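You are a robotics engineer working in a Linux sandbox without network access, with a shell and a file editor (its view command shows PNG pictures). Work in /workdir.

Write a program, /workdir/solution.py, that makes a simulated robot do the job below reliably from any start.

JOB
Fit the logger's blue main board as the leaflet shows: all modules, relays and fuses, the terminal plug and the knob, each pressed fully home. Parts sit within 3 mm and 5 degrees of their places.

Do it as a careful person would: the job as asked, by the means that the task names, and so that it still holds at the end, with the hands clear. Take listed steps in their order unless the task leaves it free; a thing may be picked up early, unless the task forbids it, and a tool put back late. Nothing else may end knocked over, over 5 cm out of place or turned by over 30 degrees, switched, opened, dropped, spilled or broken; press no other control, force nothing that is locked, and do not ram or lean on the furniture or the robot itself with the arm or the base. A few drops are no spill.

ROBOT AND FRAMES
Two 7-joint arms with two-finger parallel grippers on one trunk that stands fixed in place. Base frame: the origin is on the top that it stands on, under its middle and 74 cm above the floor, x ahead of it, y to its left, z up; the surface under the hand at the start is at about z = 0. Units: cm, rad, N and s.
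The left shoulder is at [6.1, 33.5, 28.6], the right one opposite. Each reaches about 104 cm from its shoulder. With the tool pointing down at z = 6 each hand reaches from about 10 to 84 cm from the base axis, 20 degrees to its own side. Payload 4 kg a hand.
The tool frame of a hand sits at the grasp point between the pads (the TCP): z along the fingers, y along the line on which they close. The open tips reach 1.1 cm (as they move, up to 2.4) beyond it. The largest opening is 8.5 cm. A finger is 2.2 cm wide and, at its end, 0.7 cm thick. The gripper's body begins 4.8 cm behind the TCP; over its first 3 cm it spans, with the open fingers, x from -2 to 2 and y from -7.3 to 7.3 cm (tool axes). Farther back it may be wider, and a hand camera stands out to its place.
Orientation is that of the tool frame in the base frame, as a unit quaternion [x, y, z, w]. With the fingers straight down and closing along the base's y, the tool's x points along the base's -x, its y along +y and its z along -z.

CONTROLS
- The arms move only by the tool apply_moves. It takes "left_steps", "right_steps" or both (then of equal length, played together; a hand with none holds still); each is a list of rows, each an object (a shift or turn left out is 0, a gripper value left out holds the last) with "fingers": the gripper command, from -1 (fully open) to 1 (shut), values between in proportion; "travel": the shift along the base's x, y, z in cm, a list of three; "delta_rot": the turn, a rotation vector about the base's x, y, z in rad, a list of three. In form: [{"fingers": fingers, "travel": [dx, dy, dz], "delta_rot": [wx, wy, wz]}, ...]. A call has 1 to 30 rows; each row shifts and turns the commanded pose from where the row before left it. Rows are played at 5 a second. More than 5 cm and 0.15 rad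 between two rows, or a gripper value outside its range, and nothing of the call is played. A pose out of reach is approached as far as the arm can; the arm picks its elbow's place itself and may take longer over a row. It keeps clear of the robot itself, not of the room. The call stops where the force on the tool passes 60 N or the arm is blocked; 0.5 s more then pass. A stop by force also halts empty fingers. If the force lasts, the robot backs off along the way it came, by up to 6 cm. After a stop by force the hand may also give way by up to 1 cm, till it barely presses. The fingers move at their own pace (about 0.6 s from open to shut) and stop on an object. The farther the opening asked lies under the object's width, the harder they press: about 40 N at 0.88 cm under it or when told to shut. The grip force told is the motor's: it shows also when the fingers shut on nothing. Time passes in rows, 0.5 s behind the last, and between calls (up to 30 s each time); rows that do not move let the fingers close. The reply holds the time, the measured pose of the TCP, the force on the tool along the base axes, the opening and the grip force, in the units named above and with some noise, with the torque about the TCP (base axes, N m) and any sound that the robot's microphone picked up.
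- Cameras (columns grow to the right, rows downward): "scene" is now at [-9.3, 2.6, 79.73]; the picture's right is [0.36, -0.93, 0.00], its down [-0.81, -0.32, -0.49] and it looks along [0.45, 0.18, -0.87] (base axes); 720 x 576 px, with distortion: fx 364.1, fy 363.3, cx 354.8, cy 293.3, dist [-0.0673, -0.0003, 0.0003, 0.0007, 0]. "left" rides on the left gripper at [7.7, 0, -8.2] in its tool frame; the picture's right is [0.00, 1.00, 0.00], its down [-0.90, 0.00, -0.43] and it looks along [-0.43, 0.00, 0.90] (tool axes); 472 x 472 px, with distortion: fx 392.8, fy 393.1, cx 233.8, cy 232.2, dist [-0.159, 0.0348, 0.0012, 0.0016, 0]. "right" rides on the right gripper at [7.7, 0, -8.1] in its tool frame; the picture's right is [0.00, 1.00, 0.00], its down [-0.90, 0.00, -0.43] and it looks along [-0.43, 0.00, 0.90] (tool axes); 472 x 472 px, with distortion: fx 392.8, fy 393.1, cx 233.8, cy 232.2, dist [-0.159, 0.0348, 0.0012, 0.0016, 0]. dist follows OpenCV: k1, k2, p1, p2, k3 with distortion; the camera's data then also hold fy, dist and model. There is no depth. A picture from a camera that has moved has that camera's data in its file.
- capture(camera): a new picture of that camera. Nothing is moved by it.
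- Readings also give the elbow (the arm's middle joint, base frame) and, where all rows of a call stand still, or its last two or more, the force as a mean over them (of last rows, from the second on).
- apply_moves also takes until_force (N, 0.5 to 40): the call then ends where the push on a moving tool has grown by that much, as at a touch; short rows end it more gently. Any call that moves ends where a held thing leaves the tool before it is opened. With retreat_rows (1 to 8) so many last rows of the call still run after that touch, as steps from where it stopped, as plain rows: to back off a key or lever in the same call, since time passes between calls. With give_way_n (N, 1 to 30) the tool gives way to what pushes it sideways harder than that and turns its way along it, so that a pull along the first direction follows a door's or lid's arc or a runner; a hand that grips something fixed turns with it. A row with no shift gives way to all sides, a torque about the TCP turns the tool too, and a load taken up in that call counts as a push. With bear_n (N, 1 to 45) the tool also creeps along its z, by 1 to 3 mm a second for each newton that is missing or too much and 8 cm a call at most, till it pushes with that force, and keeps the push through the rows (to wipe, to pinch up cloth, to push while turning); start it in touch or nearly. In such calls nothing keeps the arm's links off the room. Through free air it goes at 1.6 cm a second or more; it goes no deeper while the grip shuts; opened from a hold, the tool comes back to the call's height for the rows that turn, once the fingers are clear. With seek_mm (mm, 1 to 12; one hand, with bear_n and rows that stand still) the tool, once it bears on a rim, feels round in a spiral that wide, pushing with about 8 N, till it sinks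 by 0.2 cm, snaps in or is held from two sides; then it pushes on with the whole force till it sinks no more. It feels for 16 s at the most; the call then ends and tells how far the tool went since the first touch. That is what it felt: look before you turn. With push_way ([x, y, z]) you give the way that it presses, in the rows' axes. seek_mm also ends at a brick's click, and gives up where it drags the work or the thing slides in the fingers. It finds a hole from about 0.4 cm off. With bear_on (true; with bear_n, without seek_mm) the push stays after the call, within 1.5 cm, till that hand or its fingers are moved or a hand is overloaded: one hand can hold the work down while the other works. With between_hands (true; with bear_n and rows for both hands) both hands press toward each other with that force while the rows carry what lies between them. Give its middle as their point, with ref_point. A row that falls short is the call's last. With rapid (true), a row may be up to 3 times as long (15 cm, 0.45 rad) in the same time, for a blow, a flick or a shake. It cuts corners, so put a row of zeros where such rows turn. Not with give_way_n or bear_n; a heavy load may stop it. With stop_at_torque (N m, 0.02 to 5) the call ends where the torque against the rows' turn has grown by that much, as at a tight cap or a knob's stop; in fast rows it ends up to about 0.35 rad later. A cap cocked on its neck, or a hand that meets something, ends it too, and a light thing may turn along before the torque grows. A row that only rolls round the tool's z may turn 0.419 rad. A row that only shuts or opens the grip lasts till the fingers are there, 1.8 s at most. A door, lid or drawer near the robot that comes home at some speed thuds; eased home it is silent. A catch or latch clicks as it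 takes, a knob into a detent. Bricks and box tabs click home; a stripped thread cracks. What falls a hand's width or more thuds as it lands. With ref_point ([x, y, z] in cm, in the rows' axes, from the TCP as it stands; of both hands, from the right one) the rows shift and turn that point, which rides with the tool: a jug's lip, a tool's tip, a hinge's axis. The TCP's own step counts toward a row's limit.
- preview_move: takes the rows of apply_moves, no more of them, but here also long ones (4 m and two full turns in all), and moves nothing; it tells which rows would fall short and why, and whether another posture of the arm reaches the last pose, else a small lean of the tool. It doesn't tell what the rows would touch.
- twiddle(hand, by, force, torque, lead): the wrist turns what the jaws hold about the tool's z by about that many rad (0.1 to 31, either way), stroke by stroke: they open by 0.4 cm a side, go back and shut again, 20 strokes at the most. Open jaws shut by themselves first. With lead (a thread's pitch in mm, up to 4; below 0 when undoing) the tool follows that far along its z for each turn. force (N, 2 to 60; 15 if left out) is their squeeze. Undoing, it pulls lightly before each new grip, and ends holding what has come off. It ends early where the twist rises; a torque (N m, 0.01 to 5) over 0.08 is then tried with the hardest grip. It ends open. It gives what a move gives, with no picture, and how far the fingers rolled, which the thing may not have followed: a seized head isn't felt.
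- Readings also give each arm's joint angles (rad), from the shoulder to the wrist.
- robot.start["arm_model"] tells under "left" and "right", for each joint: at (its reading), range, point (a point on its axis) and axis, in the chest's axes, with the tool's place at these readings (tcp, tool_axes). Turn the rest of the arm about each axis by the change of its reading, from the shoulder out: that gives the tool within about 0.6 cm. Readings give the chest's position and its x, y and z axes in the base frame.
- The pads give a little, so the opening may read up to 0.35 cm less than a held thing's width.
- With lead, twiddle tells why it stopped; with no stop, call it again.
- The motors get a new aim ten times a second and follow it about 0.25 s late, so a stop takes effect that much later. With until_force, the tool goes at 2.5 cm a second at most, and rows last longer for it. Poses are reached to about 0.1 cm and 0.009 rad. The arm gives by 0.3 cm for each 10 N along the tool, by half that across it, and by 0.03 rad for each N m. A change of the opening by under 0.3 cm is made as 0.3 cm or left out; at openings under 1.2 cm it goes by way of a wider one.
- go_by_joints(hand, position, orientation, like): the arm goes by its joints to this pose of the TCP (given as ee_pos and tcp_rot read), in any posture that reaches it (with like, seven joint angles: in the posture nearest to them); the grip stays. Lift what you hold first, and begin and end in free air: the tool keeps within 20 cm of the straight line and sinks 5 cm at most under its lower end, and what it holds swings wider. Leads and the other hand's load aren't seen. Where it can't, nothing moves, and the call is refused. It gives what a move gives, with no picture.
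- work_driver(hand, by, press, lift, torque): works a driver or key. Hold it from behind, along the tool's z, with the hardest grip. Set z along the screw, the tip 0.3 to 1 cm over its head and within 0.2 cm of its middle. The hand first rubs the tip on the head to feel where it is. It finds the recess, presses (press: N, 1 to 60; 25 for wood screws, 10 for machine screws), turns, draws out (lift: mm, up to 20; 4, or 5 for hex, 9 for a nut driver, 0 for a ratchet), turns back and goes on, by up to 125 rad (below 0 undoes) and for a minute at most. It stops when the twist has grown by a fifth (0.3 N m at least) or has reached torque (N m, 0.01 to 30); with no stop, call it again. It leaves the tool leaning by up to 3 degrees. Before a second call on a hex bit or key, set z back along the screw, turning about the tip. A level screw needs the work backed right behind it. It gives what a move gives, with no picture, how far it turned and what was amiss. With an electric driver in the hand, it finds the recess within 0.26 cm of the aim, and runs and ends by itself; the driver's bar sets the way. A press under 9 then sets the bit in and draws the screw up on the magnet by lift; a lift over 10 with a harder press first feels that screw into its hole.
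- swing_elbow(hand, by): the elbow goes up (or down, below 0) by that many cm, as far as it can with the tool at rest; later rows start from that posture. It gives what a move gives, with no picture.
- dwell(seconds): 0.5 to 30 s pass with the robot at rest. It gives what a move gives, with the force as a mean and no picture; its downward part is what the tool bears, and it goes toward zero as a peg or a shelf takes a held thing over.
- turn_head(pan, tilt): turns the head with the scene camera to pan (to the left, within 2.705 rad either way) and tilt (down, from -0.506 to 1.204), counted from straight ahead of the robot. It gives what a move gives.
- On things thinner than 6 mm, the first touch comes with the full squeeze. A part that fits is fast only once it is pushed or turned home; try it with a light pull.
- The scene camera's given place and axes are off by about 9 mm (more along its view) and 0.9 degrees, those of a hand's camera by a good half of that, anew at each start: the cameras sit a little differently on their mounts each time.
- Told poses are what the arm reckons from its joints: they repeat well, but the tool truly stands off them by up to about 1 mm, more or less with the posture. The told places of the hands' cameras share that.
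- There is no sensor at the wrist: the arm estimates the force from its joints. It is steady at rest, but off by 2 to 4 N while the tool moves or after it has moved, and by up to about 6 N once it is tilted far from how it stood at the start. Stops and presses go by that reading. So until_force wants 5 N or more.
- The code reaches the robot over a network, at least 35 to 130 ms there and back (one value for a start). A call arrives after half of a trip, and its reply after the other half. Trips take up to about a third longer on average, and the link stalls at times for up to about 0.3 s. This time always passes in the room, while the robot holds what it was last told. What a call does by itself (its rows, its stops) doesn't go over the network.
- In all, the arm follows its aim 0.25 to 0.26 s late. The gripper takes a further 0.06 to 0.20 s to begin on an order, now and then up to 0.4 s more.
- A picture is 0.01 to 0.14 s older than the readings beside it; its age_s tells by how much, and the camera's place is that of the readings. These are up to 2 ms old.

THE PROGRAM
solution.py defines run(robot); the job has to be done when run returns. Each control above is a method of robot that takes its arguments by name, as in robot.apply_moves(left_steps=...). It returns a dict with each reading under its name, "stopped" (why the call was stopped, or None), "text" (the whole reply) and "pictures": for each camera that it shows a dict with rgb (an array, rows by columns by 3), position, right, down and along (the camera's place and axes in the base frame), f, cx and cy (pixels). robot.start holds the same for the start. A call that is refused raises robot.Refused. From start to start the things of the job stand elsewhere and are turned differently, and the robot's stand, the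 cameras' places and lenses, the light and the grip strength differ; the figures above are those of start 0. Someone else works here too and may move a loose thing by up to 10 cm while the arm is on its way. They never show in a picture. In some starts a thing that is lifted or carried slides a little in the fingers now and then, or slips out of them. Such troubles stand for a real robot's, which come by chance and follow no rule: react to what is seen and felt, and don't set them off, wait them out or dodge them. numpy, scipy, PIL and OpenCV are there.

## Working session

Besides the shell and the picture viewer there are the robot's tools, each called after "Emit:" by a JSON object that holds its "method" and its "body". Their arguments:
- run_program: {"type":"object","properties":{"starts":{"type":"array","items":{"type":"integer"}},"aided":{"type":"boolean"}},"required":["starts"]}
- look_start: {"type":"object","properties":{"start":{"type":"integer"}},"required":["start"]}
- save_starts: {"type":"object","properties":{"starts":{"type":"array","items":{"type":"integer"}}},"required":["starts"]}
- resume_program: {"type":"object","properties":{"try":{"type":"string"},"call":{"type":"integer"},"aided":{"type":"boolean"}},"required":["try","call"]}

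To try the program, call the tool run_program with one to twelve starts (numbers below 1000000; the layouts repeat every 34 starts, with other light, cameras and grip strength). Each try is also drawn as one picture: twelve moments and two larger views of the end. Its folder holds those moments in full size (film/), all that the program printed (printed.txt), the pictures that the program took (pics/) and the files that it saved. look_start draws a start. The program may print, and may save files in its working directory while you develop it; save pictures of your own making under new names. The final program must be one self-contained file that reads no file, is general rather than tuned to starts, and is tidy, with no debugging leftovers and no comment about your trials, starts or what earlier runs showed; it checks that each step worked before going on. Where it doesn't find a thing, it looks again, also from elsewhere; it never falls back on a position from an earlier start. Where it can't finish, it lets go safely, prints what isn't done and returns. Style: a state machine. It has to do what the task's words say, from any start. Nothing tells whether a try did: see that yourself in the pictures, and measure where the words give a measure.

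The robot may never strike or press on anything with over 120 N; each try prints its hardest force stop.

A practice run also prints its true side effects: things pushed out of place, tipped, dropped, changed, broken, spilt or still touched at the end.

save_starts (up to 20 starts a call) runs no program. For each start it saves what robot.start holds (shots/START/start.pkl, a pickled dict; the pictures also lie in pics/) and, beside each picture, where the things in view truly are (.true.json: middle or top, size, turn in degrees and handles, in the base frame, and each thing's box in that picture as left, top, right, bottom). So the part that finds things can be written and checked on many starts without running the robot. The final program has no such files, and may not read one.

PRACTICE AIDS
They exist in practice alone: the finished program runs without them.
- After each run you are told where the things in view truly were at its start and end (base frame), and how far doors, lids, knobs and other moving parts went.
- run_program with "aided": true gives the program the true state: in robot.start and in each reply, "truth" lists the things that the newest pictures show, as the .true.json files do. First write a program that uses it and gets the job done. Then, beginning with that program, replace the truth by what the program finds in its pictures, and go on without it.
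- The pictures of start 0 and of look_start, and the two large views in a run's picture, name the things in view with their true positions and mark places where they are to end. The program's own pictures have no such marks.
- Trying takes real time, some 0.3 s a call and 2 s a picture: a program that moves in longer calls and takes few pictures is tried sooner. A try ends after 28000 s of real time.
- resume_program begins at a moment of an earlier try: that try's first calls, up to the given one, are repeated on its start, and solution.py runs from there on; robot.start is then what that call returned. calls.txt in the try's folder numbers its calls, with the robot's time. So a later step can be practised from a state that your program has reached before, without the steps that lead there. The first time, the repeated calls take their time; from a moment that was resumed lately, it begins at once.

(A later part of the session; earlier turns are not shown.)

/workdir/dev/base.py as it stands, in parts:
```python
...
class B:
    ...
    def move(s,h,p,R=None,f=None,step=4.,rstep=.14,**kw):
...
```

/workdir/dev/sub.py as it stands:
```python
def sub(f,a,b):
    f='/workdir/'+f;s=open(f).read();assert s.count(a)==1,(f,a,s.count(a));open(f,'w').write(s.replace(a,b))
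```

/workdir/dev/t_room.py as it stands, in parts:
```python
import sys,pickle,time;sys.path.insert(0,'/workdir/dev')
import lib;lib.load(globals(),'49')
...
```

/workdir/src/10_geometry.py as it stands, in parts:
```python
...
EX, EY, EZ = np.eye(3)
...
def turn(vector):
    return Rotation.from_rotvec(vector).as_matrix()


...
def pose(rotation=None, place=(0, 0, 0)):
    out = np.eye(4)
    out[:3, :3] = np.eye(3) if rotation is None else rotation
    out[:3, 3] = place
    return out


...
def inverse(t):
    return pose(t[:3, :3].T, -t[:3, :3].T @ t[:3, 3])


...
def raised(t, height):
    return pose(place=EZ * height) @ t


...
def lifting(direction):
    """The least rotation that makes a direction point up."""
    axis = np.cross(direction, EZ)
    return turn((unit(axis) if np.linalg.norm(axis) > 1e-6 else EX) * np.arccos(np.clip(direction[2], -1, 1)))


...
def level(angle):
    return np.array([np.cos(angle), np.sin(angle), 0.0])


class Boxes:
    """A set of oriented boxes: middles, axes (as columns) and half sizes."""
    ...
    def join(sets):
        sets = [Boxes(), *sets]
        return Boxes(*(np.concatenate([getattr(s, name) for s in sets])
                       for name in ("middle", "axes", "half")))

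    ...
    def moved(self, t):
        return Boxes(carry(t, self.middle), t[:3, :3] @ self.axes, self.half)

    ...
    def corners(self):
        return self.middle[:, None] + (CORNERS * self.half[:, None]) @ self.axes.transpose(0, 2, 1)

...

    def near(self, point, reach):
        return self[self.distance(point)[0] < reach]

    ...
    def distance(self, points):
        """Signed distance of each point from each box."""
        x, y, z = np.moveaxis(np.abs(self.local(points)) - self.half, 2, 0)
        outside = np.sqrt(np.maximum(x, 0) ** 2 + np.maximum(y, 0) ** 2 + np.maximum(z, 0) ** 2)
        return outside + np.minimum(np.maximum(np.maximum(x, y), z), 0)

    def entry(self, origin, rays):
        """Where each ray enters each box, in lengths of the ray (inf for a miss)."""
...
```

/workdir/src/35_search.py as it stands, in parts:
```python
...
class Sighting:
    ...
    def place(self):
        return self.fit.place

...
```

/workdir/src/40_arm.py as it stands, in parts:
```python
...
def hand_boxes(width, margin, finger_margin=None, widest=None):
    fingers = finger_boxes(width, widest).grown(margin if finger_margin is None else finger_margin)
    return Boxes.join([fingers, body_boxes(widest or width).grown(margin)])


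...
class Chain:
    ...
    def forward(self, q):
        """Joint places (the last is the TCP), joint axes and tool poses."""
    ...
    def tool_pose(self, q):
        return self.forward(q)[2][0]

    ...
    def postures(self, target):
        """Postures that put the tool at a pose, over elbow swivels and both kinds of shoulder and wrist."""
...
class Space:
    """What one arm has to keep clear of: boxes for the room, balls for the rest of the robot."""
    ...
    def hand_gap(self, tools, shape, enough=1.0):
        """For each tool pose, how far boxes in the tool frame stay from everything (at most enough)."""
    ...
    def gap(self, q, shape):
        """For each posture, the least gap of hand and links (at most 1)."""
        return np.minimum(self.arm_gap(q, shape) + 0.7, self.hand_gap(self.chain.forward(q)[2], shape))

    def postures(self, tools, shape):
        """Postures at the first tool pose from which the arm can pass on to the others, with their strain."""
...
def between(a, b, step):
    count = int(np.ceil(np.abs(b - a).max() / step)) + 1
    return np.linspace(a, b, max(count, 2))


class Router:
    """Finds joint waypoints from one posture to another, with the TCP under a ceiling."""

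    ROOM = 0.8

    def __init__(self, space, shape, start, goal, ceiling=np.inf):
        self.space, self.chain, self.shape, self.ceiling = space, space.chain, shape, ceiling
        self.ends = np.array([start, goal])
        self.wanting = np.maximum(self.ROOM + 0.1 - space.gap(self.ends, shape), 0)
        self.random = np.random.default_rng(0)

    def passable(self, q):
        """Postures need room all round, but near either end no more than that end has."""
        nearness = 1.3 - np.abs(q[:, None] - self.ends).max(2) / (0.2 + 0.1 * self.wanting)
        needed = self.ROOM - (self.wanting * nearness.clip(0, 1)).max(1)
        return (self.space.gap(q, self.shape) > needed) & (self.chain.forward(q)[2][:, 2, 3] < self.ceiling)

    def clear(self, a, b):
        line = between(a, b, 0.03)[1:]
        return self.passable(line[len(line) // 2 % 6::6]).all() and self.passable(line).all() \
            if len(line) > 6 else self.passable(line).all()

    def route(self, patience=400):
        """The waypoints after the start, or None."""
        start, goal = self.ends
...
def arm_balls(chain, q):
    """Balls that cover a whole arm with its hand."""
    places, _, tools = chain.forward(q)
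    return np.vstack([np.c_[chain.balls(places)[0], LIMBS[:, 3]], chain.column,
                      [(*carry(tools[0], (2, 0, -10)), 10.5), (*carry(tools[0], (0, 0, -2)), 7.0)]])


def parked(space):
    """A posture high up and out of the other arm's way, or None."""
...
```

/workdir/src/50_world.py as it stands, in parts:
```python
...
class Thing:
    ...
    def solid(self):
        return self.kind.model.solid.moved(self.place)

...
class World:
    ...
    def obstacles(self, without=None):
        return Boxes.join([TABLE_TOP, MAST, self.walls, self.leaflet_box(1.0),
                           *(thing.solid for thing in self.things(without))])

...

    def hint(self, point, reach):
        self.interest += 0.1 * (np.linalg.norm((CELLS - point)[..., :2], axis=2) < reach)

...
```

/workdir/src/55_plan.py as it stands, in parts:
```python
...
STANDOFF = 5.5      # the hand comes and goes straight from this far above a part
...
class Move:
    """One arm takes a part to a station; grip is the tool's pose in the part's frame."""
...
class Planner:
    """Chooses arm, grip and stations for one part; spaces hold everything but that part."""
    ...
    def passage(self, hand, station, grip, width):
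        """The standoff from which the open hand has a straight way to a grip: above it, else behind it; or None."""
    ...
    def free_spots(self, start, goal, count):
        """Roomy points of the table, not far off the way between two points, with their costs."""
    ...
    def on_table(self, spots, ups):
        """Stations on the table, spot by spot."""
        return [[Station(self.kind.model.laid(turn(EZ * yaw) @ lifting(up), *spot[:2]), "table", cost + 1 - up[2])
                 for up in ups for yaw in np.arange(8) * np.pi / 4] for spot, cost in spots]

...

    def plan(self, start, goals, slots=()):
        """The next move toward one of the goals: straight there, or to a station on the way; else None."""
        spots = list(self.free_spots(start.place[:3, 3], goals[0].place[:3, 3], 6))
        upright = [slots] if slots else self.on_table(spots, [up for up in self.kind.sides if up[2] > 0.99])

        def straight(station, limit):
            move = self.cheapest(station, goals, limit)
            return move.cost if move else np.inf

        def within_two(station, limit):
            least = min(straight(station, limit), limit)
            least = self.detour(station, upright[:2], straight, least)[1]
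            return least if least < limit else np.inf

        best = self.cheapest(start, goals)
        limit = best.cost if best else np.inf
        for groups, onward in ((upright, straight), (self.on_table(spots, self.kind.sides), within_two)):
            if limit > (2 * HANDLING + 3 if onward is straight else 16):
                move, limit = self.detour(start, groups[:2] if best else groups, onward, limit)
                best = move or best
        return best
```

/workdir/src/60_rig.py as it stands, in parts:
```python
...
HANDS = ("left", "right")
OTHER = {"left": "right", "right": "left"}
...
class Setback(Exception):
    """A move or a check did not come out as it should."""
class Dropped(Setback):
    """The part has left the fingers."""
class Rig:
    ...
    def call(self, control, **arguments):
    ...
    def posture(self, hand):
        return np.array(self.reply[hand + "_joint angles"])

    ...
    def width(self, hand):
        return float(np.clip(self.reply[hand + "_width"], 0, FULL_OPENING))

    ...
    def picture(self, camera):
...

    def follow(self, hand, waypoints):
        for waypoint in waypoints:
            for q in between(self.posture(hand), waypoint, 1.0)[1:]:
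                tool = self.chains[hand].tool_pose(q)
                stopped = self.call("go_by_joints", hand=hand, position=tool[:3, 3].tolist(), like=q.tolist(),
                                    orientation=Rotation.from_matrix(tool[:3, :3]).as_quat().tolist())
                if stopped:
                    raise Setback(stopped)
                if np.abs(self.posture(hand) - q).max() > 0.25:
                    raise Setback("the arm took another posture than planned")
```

```bash
cd /workdir && export OMP_NUM_THREADS=1 OPENBLAS_NUM_THREADS=1 && python3 - <<'EOF'
import sys; sys.path.insert(0,'dev')
from sub import sub
sub('src/40_arm.py','''    """Finds joint waypoints from one posture to another, with the TCP under a ceiling."""

    ROOM = 0.8

    def __init__(self, space, shape, start, goal, ceiling=np.inf):
        self.space, self.chain, self.shape, self.ceiling = space, space.chain, shape, ceiling
        self.ends = np.array([start, goal])
        self.wanting = np.maximum(self.ROOM + 0.1 - space.gap(self.ends, shape), 0)
        self.random = np.random.default_rng(0)

    def passable(self, q):
        """Postures need room all round, but near either end no more than that end has."""
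        nearness = 1.3 - np.abs(q[:, None] - self.ends).max(2) / (0.2 + 0.1 * self.wanting)
        needed = self.ROOM - (self.wanting * nearness.clip(0, 1)).max(1)
        return (self.space.gap(q, self.shape) > needed) & (self.chain.forward(q)[2][:, 2, 3] < self.ceiling)
''','''    """Finds joint waypoints from one posture to another that keep the hand between a floor and a ceiling."""

    ROOM = 0.8

    def __init__(self, space, shape, start, goal, floor, ceiling=np.inf):
        self.space, self.chain, self.shape, self.floor, self.ceiling = space, space.chain, shape, floor, ceiling
        self.ends = np.array([start, goal])
        self.wanting = np.maximum(self.ROOM + 0.1 - space.gap(self.ends, shape), 0)
        self.end_heights = shape.bottoms(self.chain.forward(self.ends)[2])
        self.random = np.random.default_rng(0)

    def passable(self, q):
        """Postures need height and room all round, but near either end no more than that end has."""
        away = np.abs(q[:, None] - self.ends).max(2)
        needed = self.ROOM - (self.wanting * (1.3 - away / (0.2 + 0.1 * self.wanting)).clip(0, 1)).max(1)
        floor = np.minimum(self.floor, (self.end_heights - 1 + 5 * away).min(1))
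        heights = self.shape.bottoms(self.chain.forward(q)[2])
        return (self.space.gap(q, self.shape) > needed) & (floor < heights) & (heights < self.ceiling)
''')
sub('src/10_geometry.py','''    def near(self, point, reach):''','''    def bottoms(self, poses):
        """The height of the lowest corner for each pose of the set."""
        return (poses[:, 2, :3] @ self.corners().reshape(-1, 3).T).min(1) + poses[:, 2, 3]

    def near(self, point, reach):''')
sub('src/55_plan.py','''    def plan(self, start, goals, slots=()):''','''    def set_aside(self, hand, place, grip, width):
        """A move that lays a held part on the table: on one of its sides if that can be done, else as it hangs."""
        spots = list(self.free_spots(place[:3, 3], place[:3, 3], 6))
        for ups in (self.kind.sides, [place[2, :3]]):
            for group in self.on_table(spots, ups):
                moves = []
                for station in group:
                    tool = station.place @ grip
                    if self.passage(hand, station, grip, width) is not None:
                        q, cost = self.spaces[hand].postures([raised(tool, STANDOFF), tool], hand_boxes(3.0, 0.3))
                        cost += station.cost + 2 * tool[2, 2] + 0.4 * np.abs(q - self.now[hand]).sum(1)
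                        moves += [Move(hand, grip, width, (None, a), station, b, None) for a, b in zip(q, cost)]
                if moves:
                    return min(moves, key=lambda move: move.cost)
        return None

    def plan(self, start, goals, slots=()):''')
EOF
cat > src/65_moves.py <<'EOF'
# ---------------------------------------------------------------------------- moving and looking

CARRYING_FLOOR, EMPTY_FLOOR, UNSEEN_FLOOR = 5.0, 9.0, 30.0


@dataclass
class Hold:
    """A part in a hand; offset is its pose in the tool frame."""
    hand: str
    kind: Kind
    offset: np.ndarray
    width: float


def view_poses(point, distance, slants):
    """Camera poses that look at a point from these angles off the vertical, from all sides and with all rolls."""
    eighths = np.arange(8) * np.pi / 4
    ways = [level(side) * np.sin(slant) + EZ * np.cos(slant) for slant in slants
            for side in (np.arange(12) * np.pi / 6 if slant else [0])]
    return np.array([pose(lifting(way).T @ turn(EZ * roll) @ turn(EX * np.pi), point + distance * way)
                     for way in ways for roll in eighths])


class Mover:
    """Moves the arms through what is known of the world; one works while the other is parked."""

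    def __init__(self, rig, world):
        self.rig, self.world, self.rests, self.hold = rig, world, {}, None

    def choose_rests(self):
        for hand in HANDS:
            rest = parked(Space(self.rig.chains[hand], self.world.obstacles(), np.empty((0, 4))))
            self.rests[hand] = self.rig.posture(hand) if rest is None else rest

    def space(self, hand, without=None, other_posture=None):
        other = OTHER[hand]
        balls = arm_balls(self.rig.chains[other], self.rests[other] if other_posture is None else other_posture)
        return Space(self.rig.chains[hand], self.world.obstacles(without), balls)

    def planner(self, kind, without=None, banned=()):
        return Planner(kind, {hand: self.space(hand, without) for hand in HANDS},
                       {hand: self.rig.posture(hand) for hand in HANDS}, self.world.table, banned)

    def holds(self, hand):
        return self.hold is not None and self.hold.hand == hand

    def held_place(self):
        return self.rig.tool(self.hold.hand) @ self.hold.offset

    def check_hold(self):
        if self.rig.width(self.hold.hand) < 0.4 * self.hold.width:
            raise Dropped("the fingers are empty")

    def shape(self, hand, margin):
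        load = [self.hold.kind.model.solid.moved(self.hold.offset)] if self.holds(hand) else []
        return Boxes.join([hand_boxes(self.rig.width(hand), margin), *load])

    def is_parked(self, hand):
        return np.abs(self.rig.posture(hand) - self.rests[hand]).max() < 0.1

    def route(self, hand, goal, floor=EMPTY_FLOOR):
        """Waypoints to a posture, kept low if the hand holds a part; or None."""
        space = self.space(hand, other_posture=self.rig.posture(OTHER[hand]))
        bands = [(CARRYING_FLOOR, 13), (CARRYING_FLOOR, np.inf)] if self.holds(hand) else [(floor, np.inf)]
        for band in bands:
            waypoints = Router(space, self.shape(hand, 0.2), self.rig.posture(hand), goal, *band).route()
            if waypoints:
                return waypoints
        return None

    def follow(self, hand, waypoints):
        for waypoint in waypoints:
            for q in between(self.rig.posture(hand), waypoint, 1.0)[1:]:
                self.rig.take_posture(hand, q)
                if self.holds(hand):
                    self.world.hint(self.held_place()[:3, 3], 12, 0.002)
                    self.check_hold()

    def park(self, *hands, floor=EMPTY_FLOOR):
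        for hand in (*hands, *hands):
            if not self.is_parked(hand):
                self.follow(hand, self.route(hand, self.rests[hand], floor) or [])
        if not all(self.is_parked(hand) for hand in hands):
            raise Setback("no route to park an arm")

    def travel(self, hand, goal):
        self.park(OTHER[hand])
        waypoints = self.route(hand, goal)
        if waypoints is None:
            raise Setback("no route for the arm")
        self.follow(hand, waypoints)

    def reach(self, options, without=None, margin=1.5, onward=0.0):
        """Goes to the cheapest of several (cost, hand, tool pose) from which the hand can sink by onward."""
        spaces, found = {hand: self.space(hand, without) for hand in HANDS}, []
        for cost, hand, tool in sorted(options, key=lambda option: option[0]):
            if len(found) >= 40 or (len(found) >= 4 and cost > min(found)[0] - 0.5):
                break
            tools, shape = [tool, raised(tool, -onward)][:1 + (onward > 0)], self.shape(hand, margin)
            if spaces[hand].hand_gap(tools, shape).min() > 0:
                q, strain = spaces[hand].postures(tools, shape)
                strain += 0.35 * np.abs(q - self.rig.posture(hand)).max(1) + 0.6 * (not self.is_parked(OTHER[hand]))
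                found += [(cost + strain.min(), hand, q[strain.argmin()].tolist())] if len(q) else []
        for _, hand, q in sorted(found)[:3]:
            self.park(OTHER[hand])
            waypoints = self.route(hand, np.array(q))
            if waypoints:
                self.follow(hand, waypoints)
                return hand
        raise Setback("no posture for the hand")

    def look(self, point, distance, slants, rate=None, hands=HANDS, without=None):
        """A hand's picture of a point with a free line of sight; rate gives the cost of each camera pose."""
        cameras = np.vstack([view_poses(point, distance * farther, slants) for farther in (1.0, 1.35)])
        costs = np.repeat((0.0, 1.5), len(cameras) // 2) + (rate(cameras) if rate else 0)
        around = self.world.obstacles(without)
        around = around[around.distance(point)[0] > 0.3]
        costs += 6 * (around.entry(point, cameras[:, :3, 3] - point).min(1) < 1)
        options = []
        for hand in hands:
            tools = cameras @ inverse(self.rig.cameras[hand] @ self.rig.mounts[hand])
            high = self.shape(hand, 0).bottoms(tools) > 4.3
            options += [(cost + 1 + tool[2, 2], hand, tool) for cost, tool in zip(costs[high], tools[high])]
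        return self.rig.picture(self.reach(options))
EOF
python3 - <<'EOF'
import sys; sys.path.insert(0,'/workdir/dev')
from sub import sub
sub('src/60_rig.py','''    def follow(self, hand, waypoints):
        for waypoint in waypoints:
            for q in between(self.posture(hand), waypoint, 1.0)[1:]:
                tool = self.chains[hand].tool_pose(q)
                stopped = self.call("go_by_joints", hand=hand, position=tool[:3, 3].tolist(), like=q.tolist(),
                                    orientation=Rotation.from_matrix(tool[:3, :3]).as_quat().tolist())
                if stopped:
                    raise Setback(stopped)
                if np.abs(self.posture(hand) - q).max() > 0.25:
                    raise Setback("the arm took another posture than planned")
''','''    def take_posture(self, hand, q):
        tool = self.chains[hand].tool_pose(q)
        stopped = self.call("go_by_joints", hand=hand, position=tool[:3, 3].tolist(), like=q.tolist(),
                            orientation=Rotation.from_matrix(tool[:3, :3]).as_quat().tolist())
        if stopped:
            raise Setback(stopped)
        if np.abs(self.posture(hand) - q).max() > 0.25:
            raise Setback("the arm took another posture than planned")
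''')
sub('src/50_world.py','''    def hint(self, point, reach):
        self.interest += 0.1 * (np.linalg.norm((CELLS - point)[..., :2], axis=2) < reach)''','''    def hint(self, point, reach, worth=0.1):
        self.interest += worth * (np.linalg.norm((CELLS - point)[..., :2], axis=2) < reach)''')
EOF
sed -n 80,130p runs/011_start4/printed.txt | cut -c1-200; cat runs/010_start4/printed.txt | cut -c1-200 | tail -70
```

```text
part 0.5192307692307693 [-0.065  0.27  -0.005  0.    -0.     0.006]
down t 92.7 p [ 32.38 -18.74   2.76] F [3.1, 2.1, 1.2] None w 3.41 0.1   []
    err [ 0.045 -0.01  -0.036 -0.     0.    -0.006]
shut t 93.9 p [ 32.38 -18.73   2.75] F [3.1, 2.0, 1.2] [3.1, 2.05, 1.27] w 2.04 42.0   []
lift t 95.1 p [ 32.3  -18.69   8.84] F [0.7, -0.7, 1.4] None w 2.04 41.4   []
    err [-0.08   0.04   0.09   0.     0.003  0.004]
in hand 0.4942528735632184 [-0.09   0.069  0.117 -0.001 -0.002 -0.   ]
in hand 0.6956521739130435 [-0.056 -0.011  0.092 -0.002 -0.008  0.001]
route 1 0.0
 t 105.7 p [25.97 -6.11  8.05] F [-0.8, -0.7, 1.8] None w 2.04 41.7   []
    err [-0.005 -0.144  0.013  0.005 -0.003 -0.   ]
board 0.6846153846153846 [-0.011  0.035 -0.002  0.003 -0.003  0.001]
in hand 0.5913978494623656 [-0.006  0.01   0.017  0.001  0.003 -0.   ]
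align t 106.6 p [25.96 -5.87  7.43] F [1.2, -0.2, 1.4] None w 2.04 41.5   []
    err [ 0.018  0.079  0.013 -0.005  0.003 -0.004]
push t 107.4 p [25.93 -5.89  7.29] F [1.0, -1.1, 1.6] None w 2.04 42.0   []
    rel [-0.012  0.044  0.873 -0.005 -0.    -0.002]
push t 108.2 p [25.94 -5.86  7.08] F [0.5, -1.7, 2.0] None w 2.04 41.4   []
    rel [-0.002  0.074  0.663 -0.005 -0.    -0.002]
push t 109.0 p [25.93 -5.89  6.96] F [0.7, -1.7, 1.8] None w 2.04 41.8   []
    rel [-0.012  0.044  0.543 -0.005 -0.    -0.002]
push t 109.8 p [25.97 -5.92  6.81] F [-0.5, -2.1, 2.7] None w 2.04 41.9   []
    rel [ 0.028  0.014  0.393 -0.005 -0.    -0.002]
push t 110.6 p [25.96 -5.89  6.67] F [-1.1, -1.9, 3.0] None w 2.04 41.9   []
    rel [ 0.018  0.044  0.253 -0.005 -0.    -0.002]
push t 111.4 p [25.97 -5.91  6.55] F [-1.1, -1.5, 2.3] None w 2.04 42.0   []
    rel [ 0.028  0.024  0.133 -0.005 -0.    -0.002]
push t 112.2 p [25.98 -5.92  6.39] F [-1.0, -1.4, 1.8] None w 2.04 41.7   []
    rel [ 0.038  0.014 -0.027 -0.005 -0.    -0.004]
push t 113.0 p [25.98 -5.92  6.22] F [-1.4, -0.7, 0.8] None w 2.04 41.7   []
    rel [ 0.038  0.014 -0.197 -0.005 -0.    -0.001]
push t 113.7 p [25.97 -5.94  6.11] F [-1.3, -1.8, 1.6] None w 2.04 42.3   []
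    rel [ 0.028 -0.006 -0.307 -0.005 -0.    -0.001]
push t 114.5 p [25.95 -5.93  5.93] F [-1.0, -1.6, 1.5] None w 2.04 41.6   []
    rel [ 0.008  0.004 -0.487 -0.005 -0.    -0.001]
push t 115.3 p [25.97 -5.91  5.91] F [-1.3, -2.1, 7.0] None w 2.04 42.0   []
    rel [ 0.028  0.024 -0.507 -0.005 -0.    -0.001]
push t 116.1 p [25.97 -5.91  5.91] F [-1.8, -2.8, 10.0] None w 2.04 41.8   []
    rel [ 0.028  0.024 -0.507 -0.005 -0.    -0.001]
push t 116.9 p [25.97 -5.91  5.9 ] F [-2.0, -3.3, 12.7] None w 2.04 42.4   []
    rel [ 0.033  0.02  -0.516 -0.006 -0.002 -0.001]
push t 117.7 p [25.97 -5.91  5.89] F [-2.5, -4.1, 17.9] None w 2.04 41.7   []
    rel [ 0.033  0.02  -0.526 -0.006 -0.002 -0.001]
push t 118.5 p [25.93 -5.92  5.82] F [-2.3, -4.8, 19.0] None w 2.04 42.0   []
    rel [-0.007  0.01  -0.596 -0.006 -0.002 -0.001]
['heard: snap'] ['stopped', 'text', 'time', 'chest position', 'chest axes', 'head pan, tilt', 'heard', 'truth', 'pictures']
push t 119.3 p [25.92 -5.91  5.79] F [-2.5, -4.8, 22.9] None w 2.04 42.1   []
    rel [-0.017  0.02  -0.626 -0.006 -0.002 -0.001]
push t 120.1 p [25.95 -5.92  5.66] F [-2.8, -4.7, 22.9] None w 2.04 41.4   []
    rel [ 0.013  0.01  -0.756 -0.006 -0.002 -0.001]
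push t 120.8 p [25.96 -5.91  5.53] F [-3.4, -3.9, 23.2] None w 2.04 41.7   []
chest axes: [[1.0, 0.0, 0.0], [0.0, 1.0, 0.0], [0.0, 0.0, 1.0]]
head pan, tilt: [0.171, 1.201]
lift t 100.8 p [ 32.31 -18.81   8.82] F [0.8, -1.1, -0.8] None w 2.04 41.7   []
    err [-0.02 -0.01  0.02  0.    0.    0.  ]
in hand 0.6338028169014085 [-0.066  0.058  0.033 -0.001 -0.013  0.   ]
route 1 0.0
 t 104.0 p [25.94 -5.99  8.12] F [1.3, 0.8, 1.0] None w 2.04 42.0   []
    err [ 0.013 -0.009  0.033 -0.    -0.001  0.   ]
board 0.6996124031007752 [ 0.05  -0.022  0.009  0.    -0.002 -0.   ]
in hand 0.6081081081081081 [-0.008 -0.016  0.022  0.    -0.001  0.   ]
align t 104.9 p [25.98 -5.96  7.57] F [0.5, -0.2, 0.5] None w 2.04 41.9   []
    err [ 0.02   0.043 -0.015 -0.001  0.001  0.001]
board 0.7263157894736842 [-0.026  0.001 -0.007 -0.     0.001  0.   ]
in hand 0.5142857142857142 [-0.009 -0.047  0.03   0.    -0.004  0.   ]
align t 105.9 p [25.92 -6.03  7.6 ] F [0.4, -0.7, 0.3] None w 2.04 41.4   []
    err [-0.022 -0.029  0.017  0.001 -0.001  0.   ]
push t 106.7 p [25.95 -6.02  7.47] F [1.6, -0.8, 0.5] None w 2.04 42.1   []
    rel [ 0.007 -0.019  0.987 -0.     0.     0.   ]
push t 107.5 p [25.93 -6.01  7.34] F [1.2, -1.7, 0.9] None w 2.04 42.0   []
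    rel [-0.013 -0.009  0.857 -0.     0.     0.   ]
push t 108.3 p [25.94 -6.02  7.1 ] F [0.7, -2.2, 1.3] None w 2.04 41.4   []
    rel [-0.003 -0.019  0.617 -0.     0.     0.   ]
push t 109.0 p [25.93 -6.03  7.02] F [0.6, -2.6, 0.8] None w 2.04 41.7   []
    rel [-0.013 -0.029  0.537 -0.     0.     0.   ]
push t 109.8 p [25.93 -6.02  6.91] F [0.5, -2.1, 1.3] None w 2.04 41.3   []
    rel [-0.009 -0.023  0.427 -0.002 -0.001  0.   ]
push t 110.6 p [25.95 -6.02  6.69] F [-1.2, -2.1, 1.8] None w 2.04 42.0   []
    rel [ 0.007 -0.019  0.207 -0.     0.     0.   ]
push t 111.4 p [25.96 -6.03  6.55] F [-1.0, -1.7, 1.2] None w 2.04 42.0   []
    rel [ 0.017 -0.029  0.067 -0.     0.     0.   ]
push t 112.2 p [25.96 -6.03  6.47] F [-1.0, -1.6, 1.1] None w 2.04 41.3   []
    rel [ 0.017 -0.029 -0.013 -0.     0.     0.   ]
push t 113.0 p [25.95 -6.02  6.25] F [-0.7, -0.8, 1.0] None w 2.04 41.6   []
    rel [ 0.007 -0.019 -0.233 -0.     0.     0.   ]
push t 113.8 p [25.95 -6.03  6.13] F [-0.6, 0.0, 1.2] None w 2.04 41.5   []
    rel [ 0.007 -0.029 -0.353 -0.     0.     0.   ]
push t 114.6 p [25.96 -6.05  5.99] F [-0.6, -0.4, 1.7] None w 2.04 41.8   []
    rel [ 0.017 -0.049 -0.493 -0.     0.     0.   ]
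push t 115.3 p [25.97 -6.04  5.98] F [-1.3, -0.8, 6.3] None w 2.04 42.1   []
    rel [ 0.031 -0.043 -0.503 -0.002 -0.001  0.   ]
push t 116.1 p [25.98 -6.03  5.97] F [-1.6, -1.3, 9.0] None w 2.04 42.1   []
    rel [ 0.041 -0.033 -0.513 -0.002 -0.001  0.   ]
push t 116.9 p [25.98 -6.01  5.96] F [-0.5, -2.5, 13.8] None w 2.04 41.9   []
    rel [ 0.045 -0.009 -0.523 -0.    -0.002  0.   ]
time: 116.9
left_ee_pos: [49.01, 46.2, 62.89]
left_tcp_rot: [0.938, 0.142, 0.311, -0.048]
left_contact_force: [1.1, -1.4, -1.5]
left_moment: [-0.02, -0.08, 0.03]
left_width: 8.52
left_grip_force: 0.0
left_joint angles: [-0.398, 0.005, -0.099, 0.991, 0.003, 1.506, -0.002]
left_elbow: [6.01, 33.59, 70.7]
right_ee_pos: [25.98, -6.01, 5.96]
right_tcp_rot: [0.676, 0.737, 0.006, -0.004]
right_contact_force: [-0.5, -2.5, 13.8]
right_moment: [0.03, -0.04, -0.04]
right_width: 2.04
right_grip_force: 41.9
right_joint angles: [0.899, 0.501, -0.033, 2.213, 0.019, 0.415, 0.712]
right_elbow: [19.02, -17.51, 65.51]
right joints allow a turn about the tool's z of: [5.061, -3.491]
chest position: [-0.0, 0.01, 28.59]
chest axes: [[1.0, 0.0, 0.0001], [0.0, 1.0, 0.0], [-0.0001, 0.0, 1.0]]
head pan, tilt: [0.171, 1.201]
hold t 117.8 p [25.98 -6.01  5.96] F [-0.7, -2.3, 13.6] [-0.63, -2.29, 13.6] w 2.04 41.6   []
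    err [0. 0. 0. 0. 0. 0.]
width 3.00 t 119.2 p [25.97 -6.03  5.97] F [-1.1, -0.7, 0.7] [-1.06, -0.63, 1.05] w 3.04 0.0   []
lift t 120.4 p [25.91 -6.   11.53] F [1.6, 0.3, 0.2] None w 3.04 0.0   []
    err [-0.06   0.03  -0.44   0.001 -0.001 -0.   ]
```

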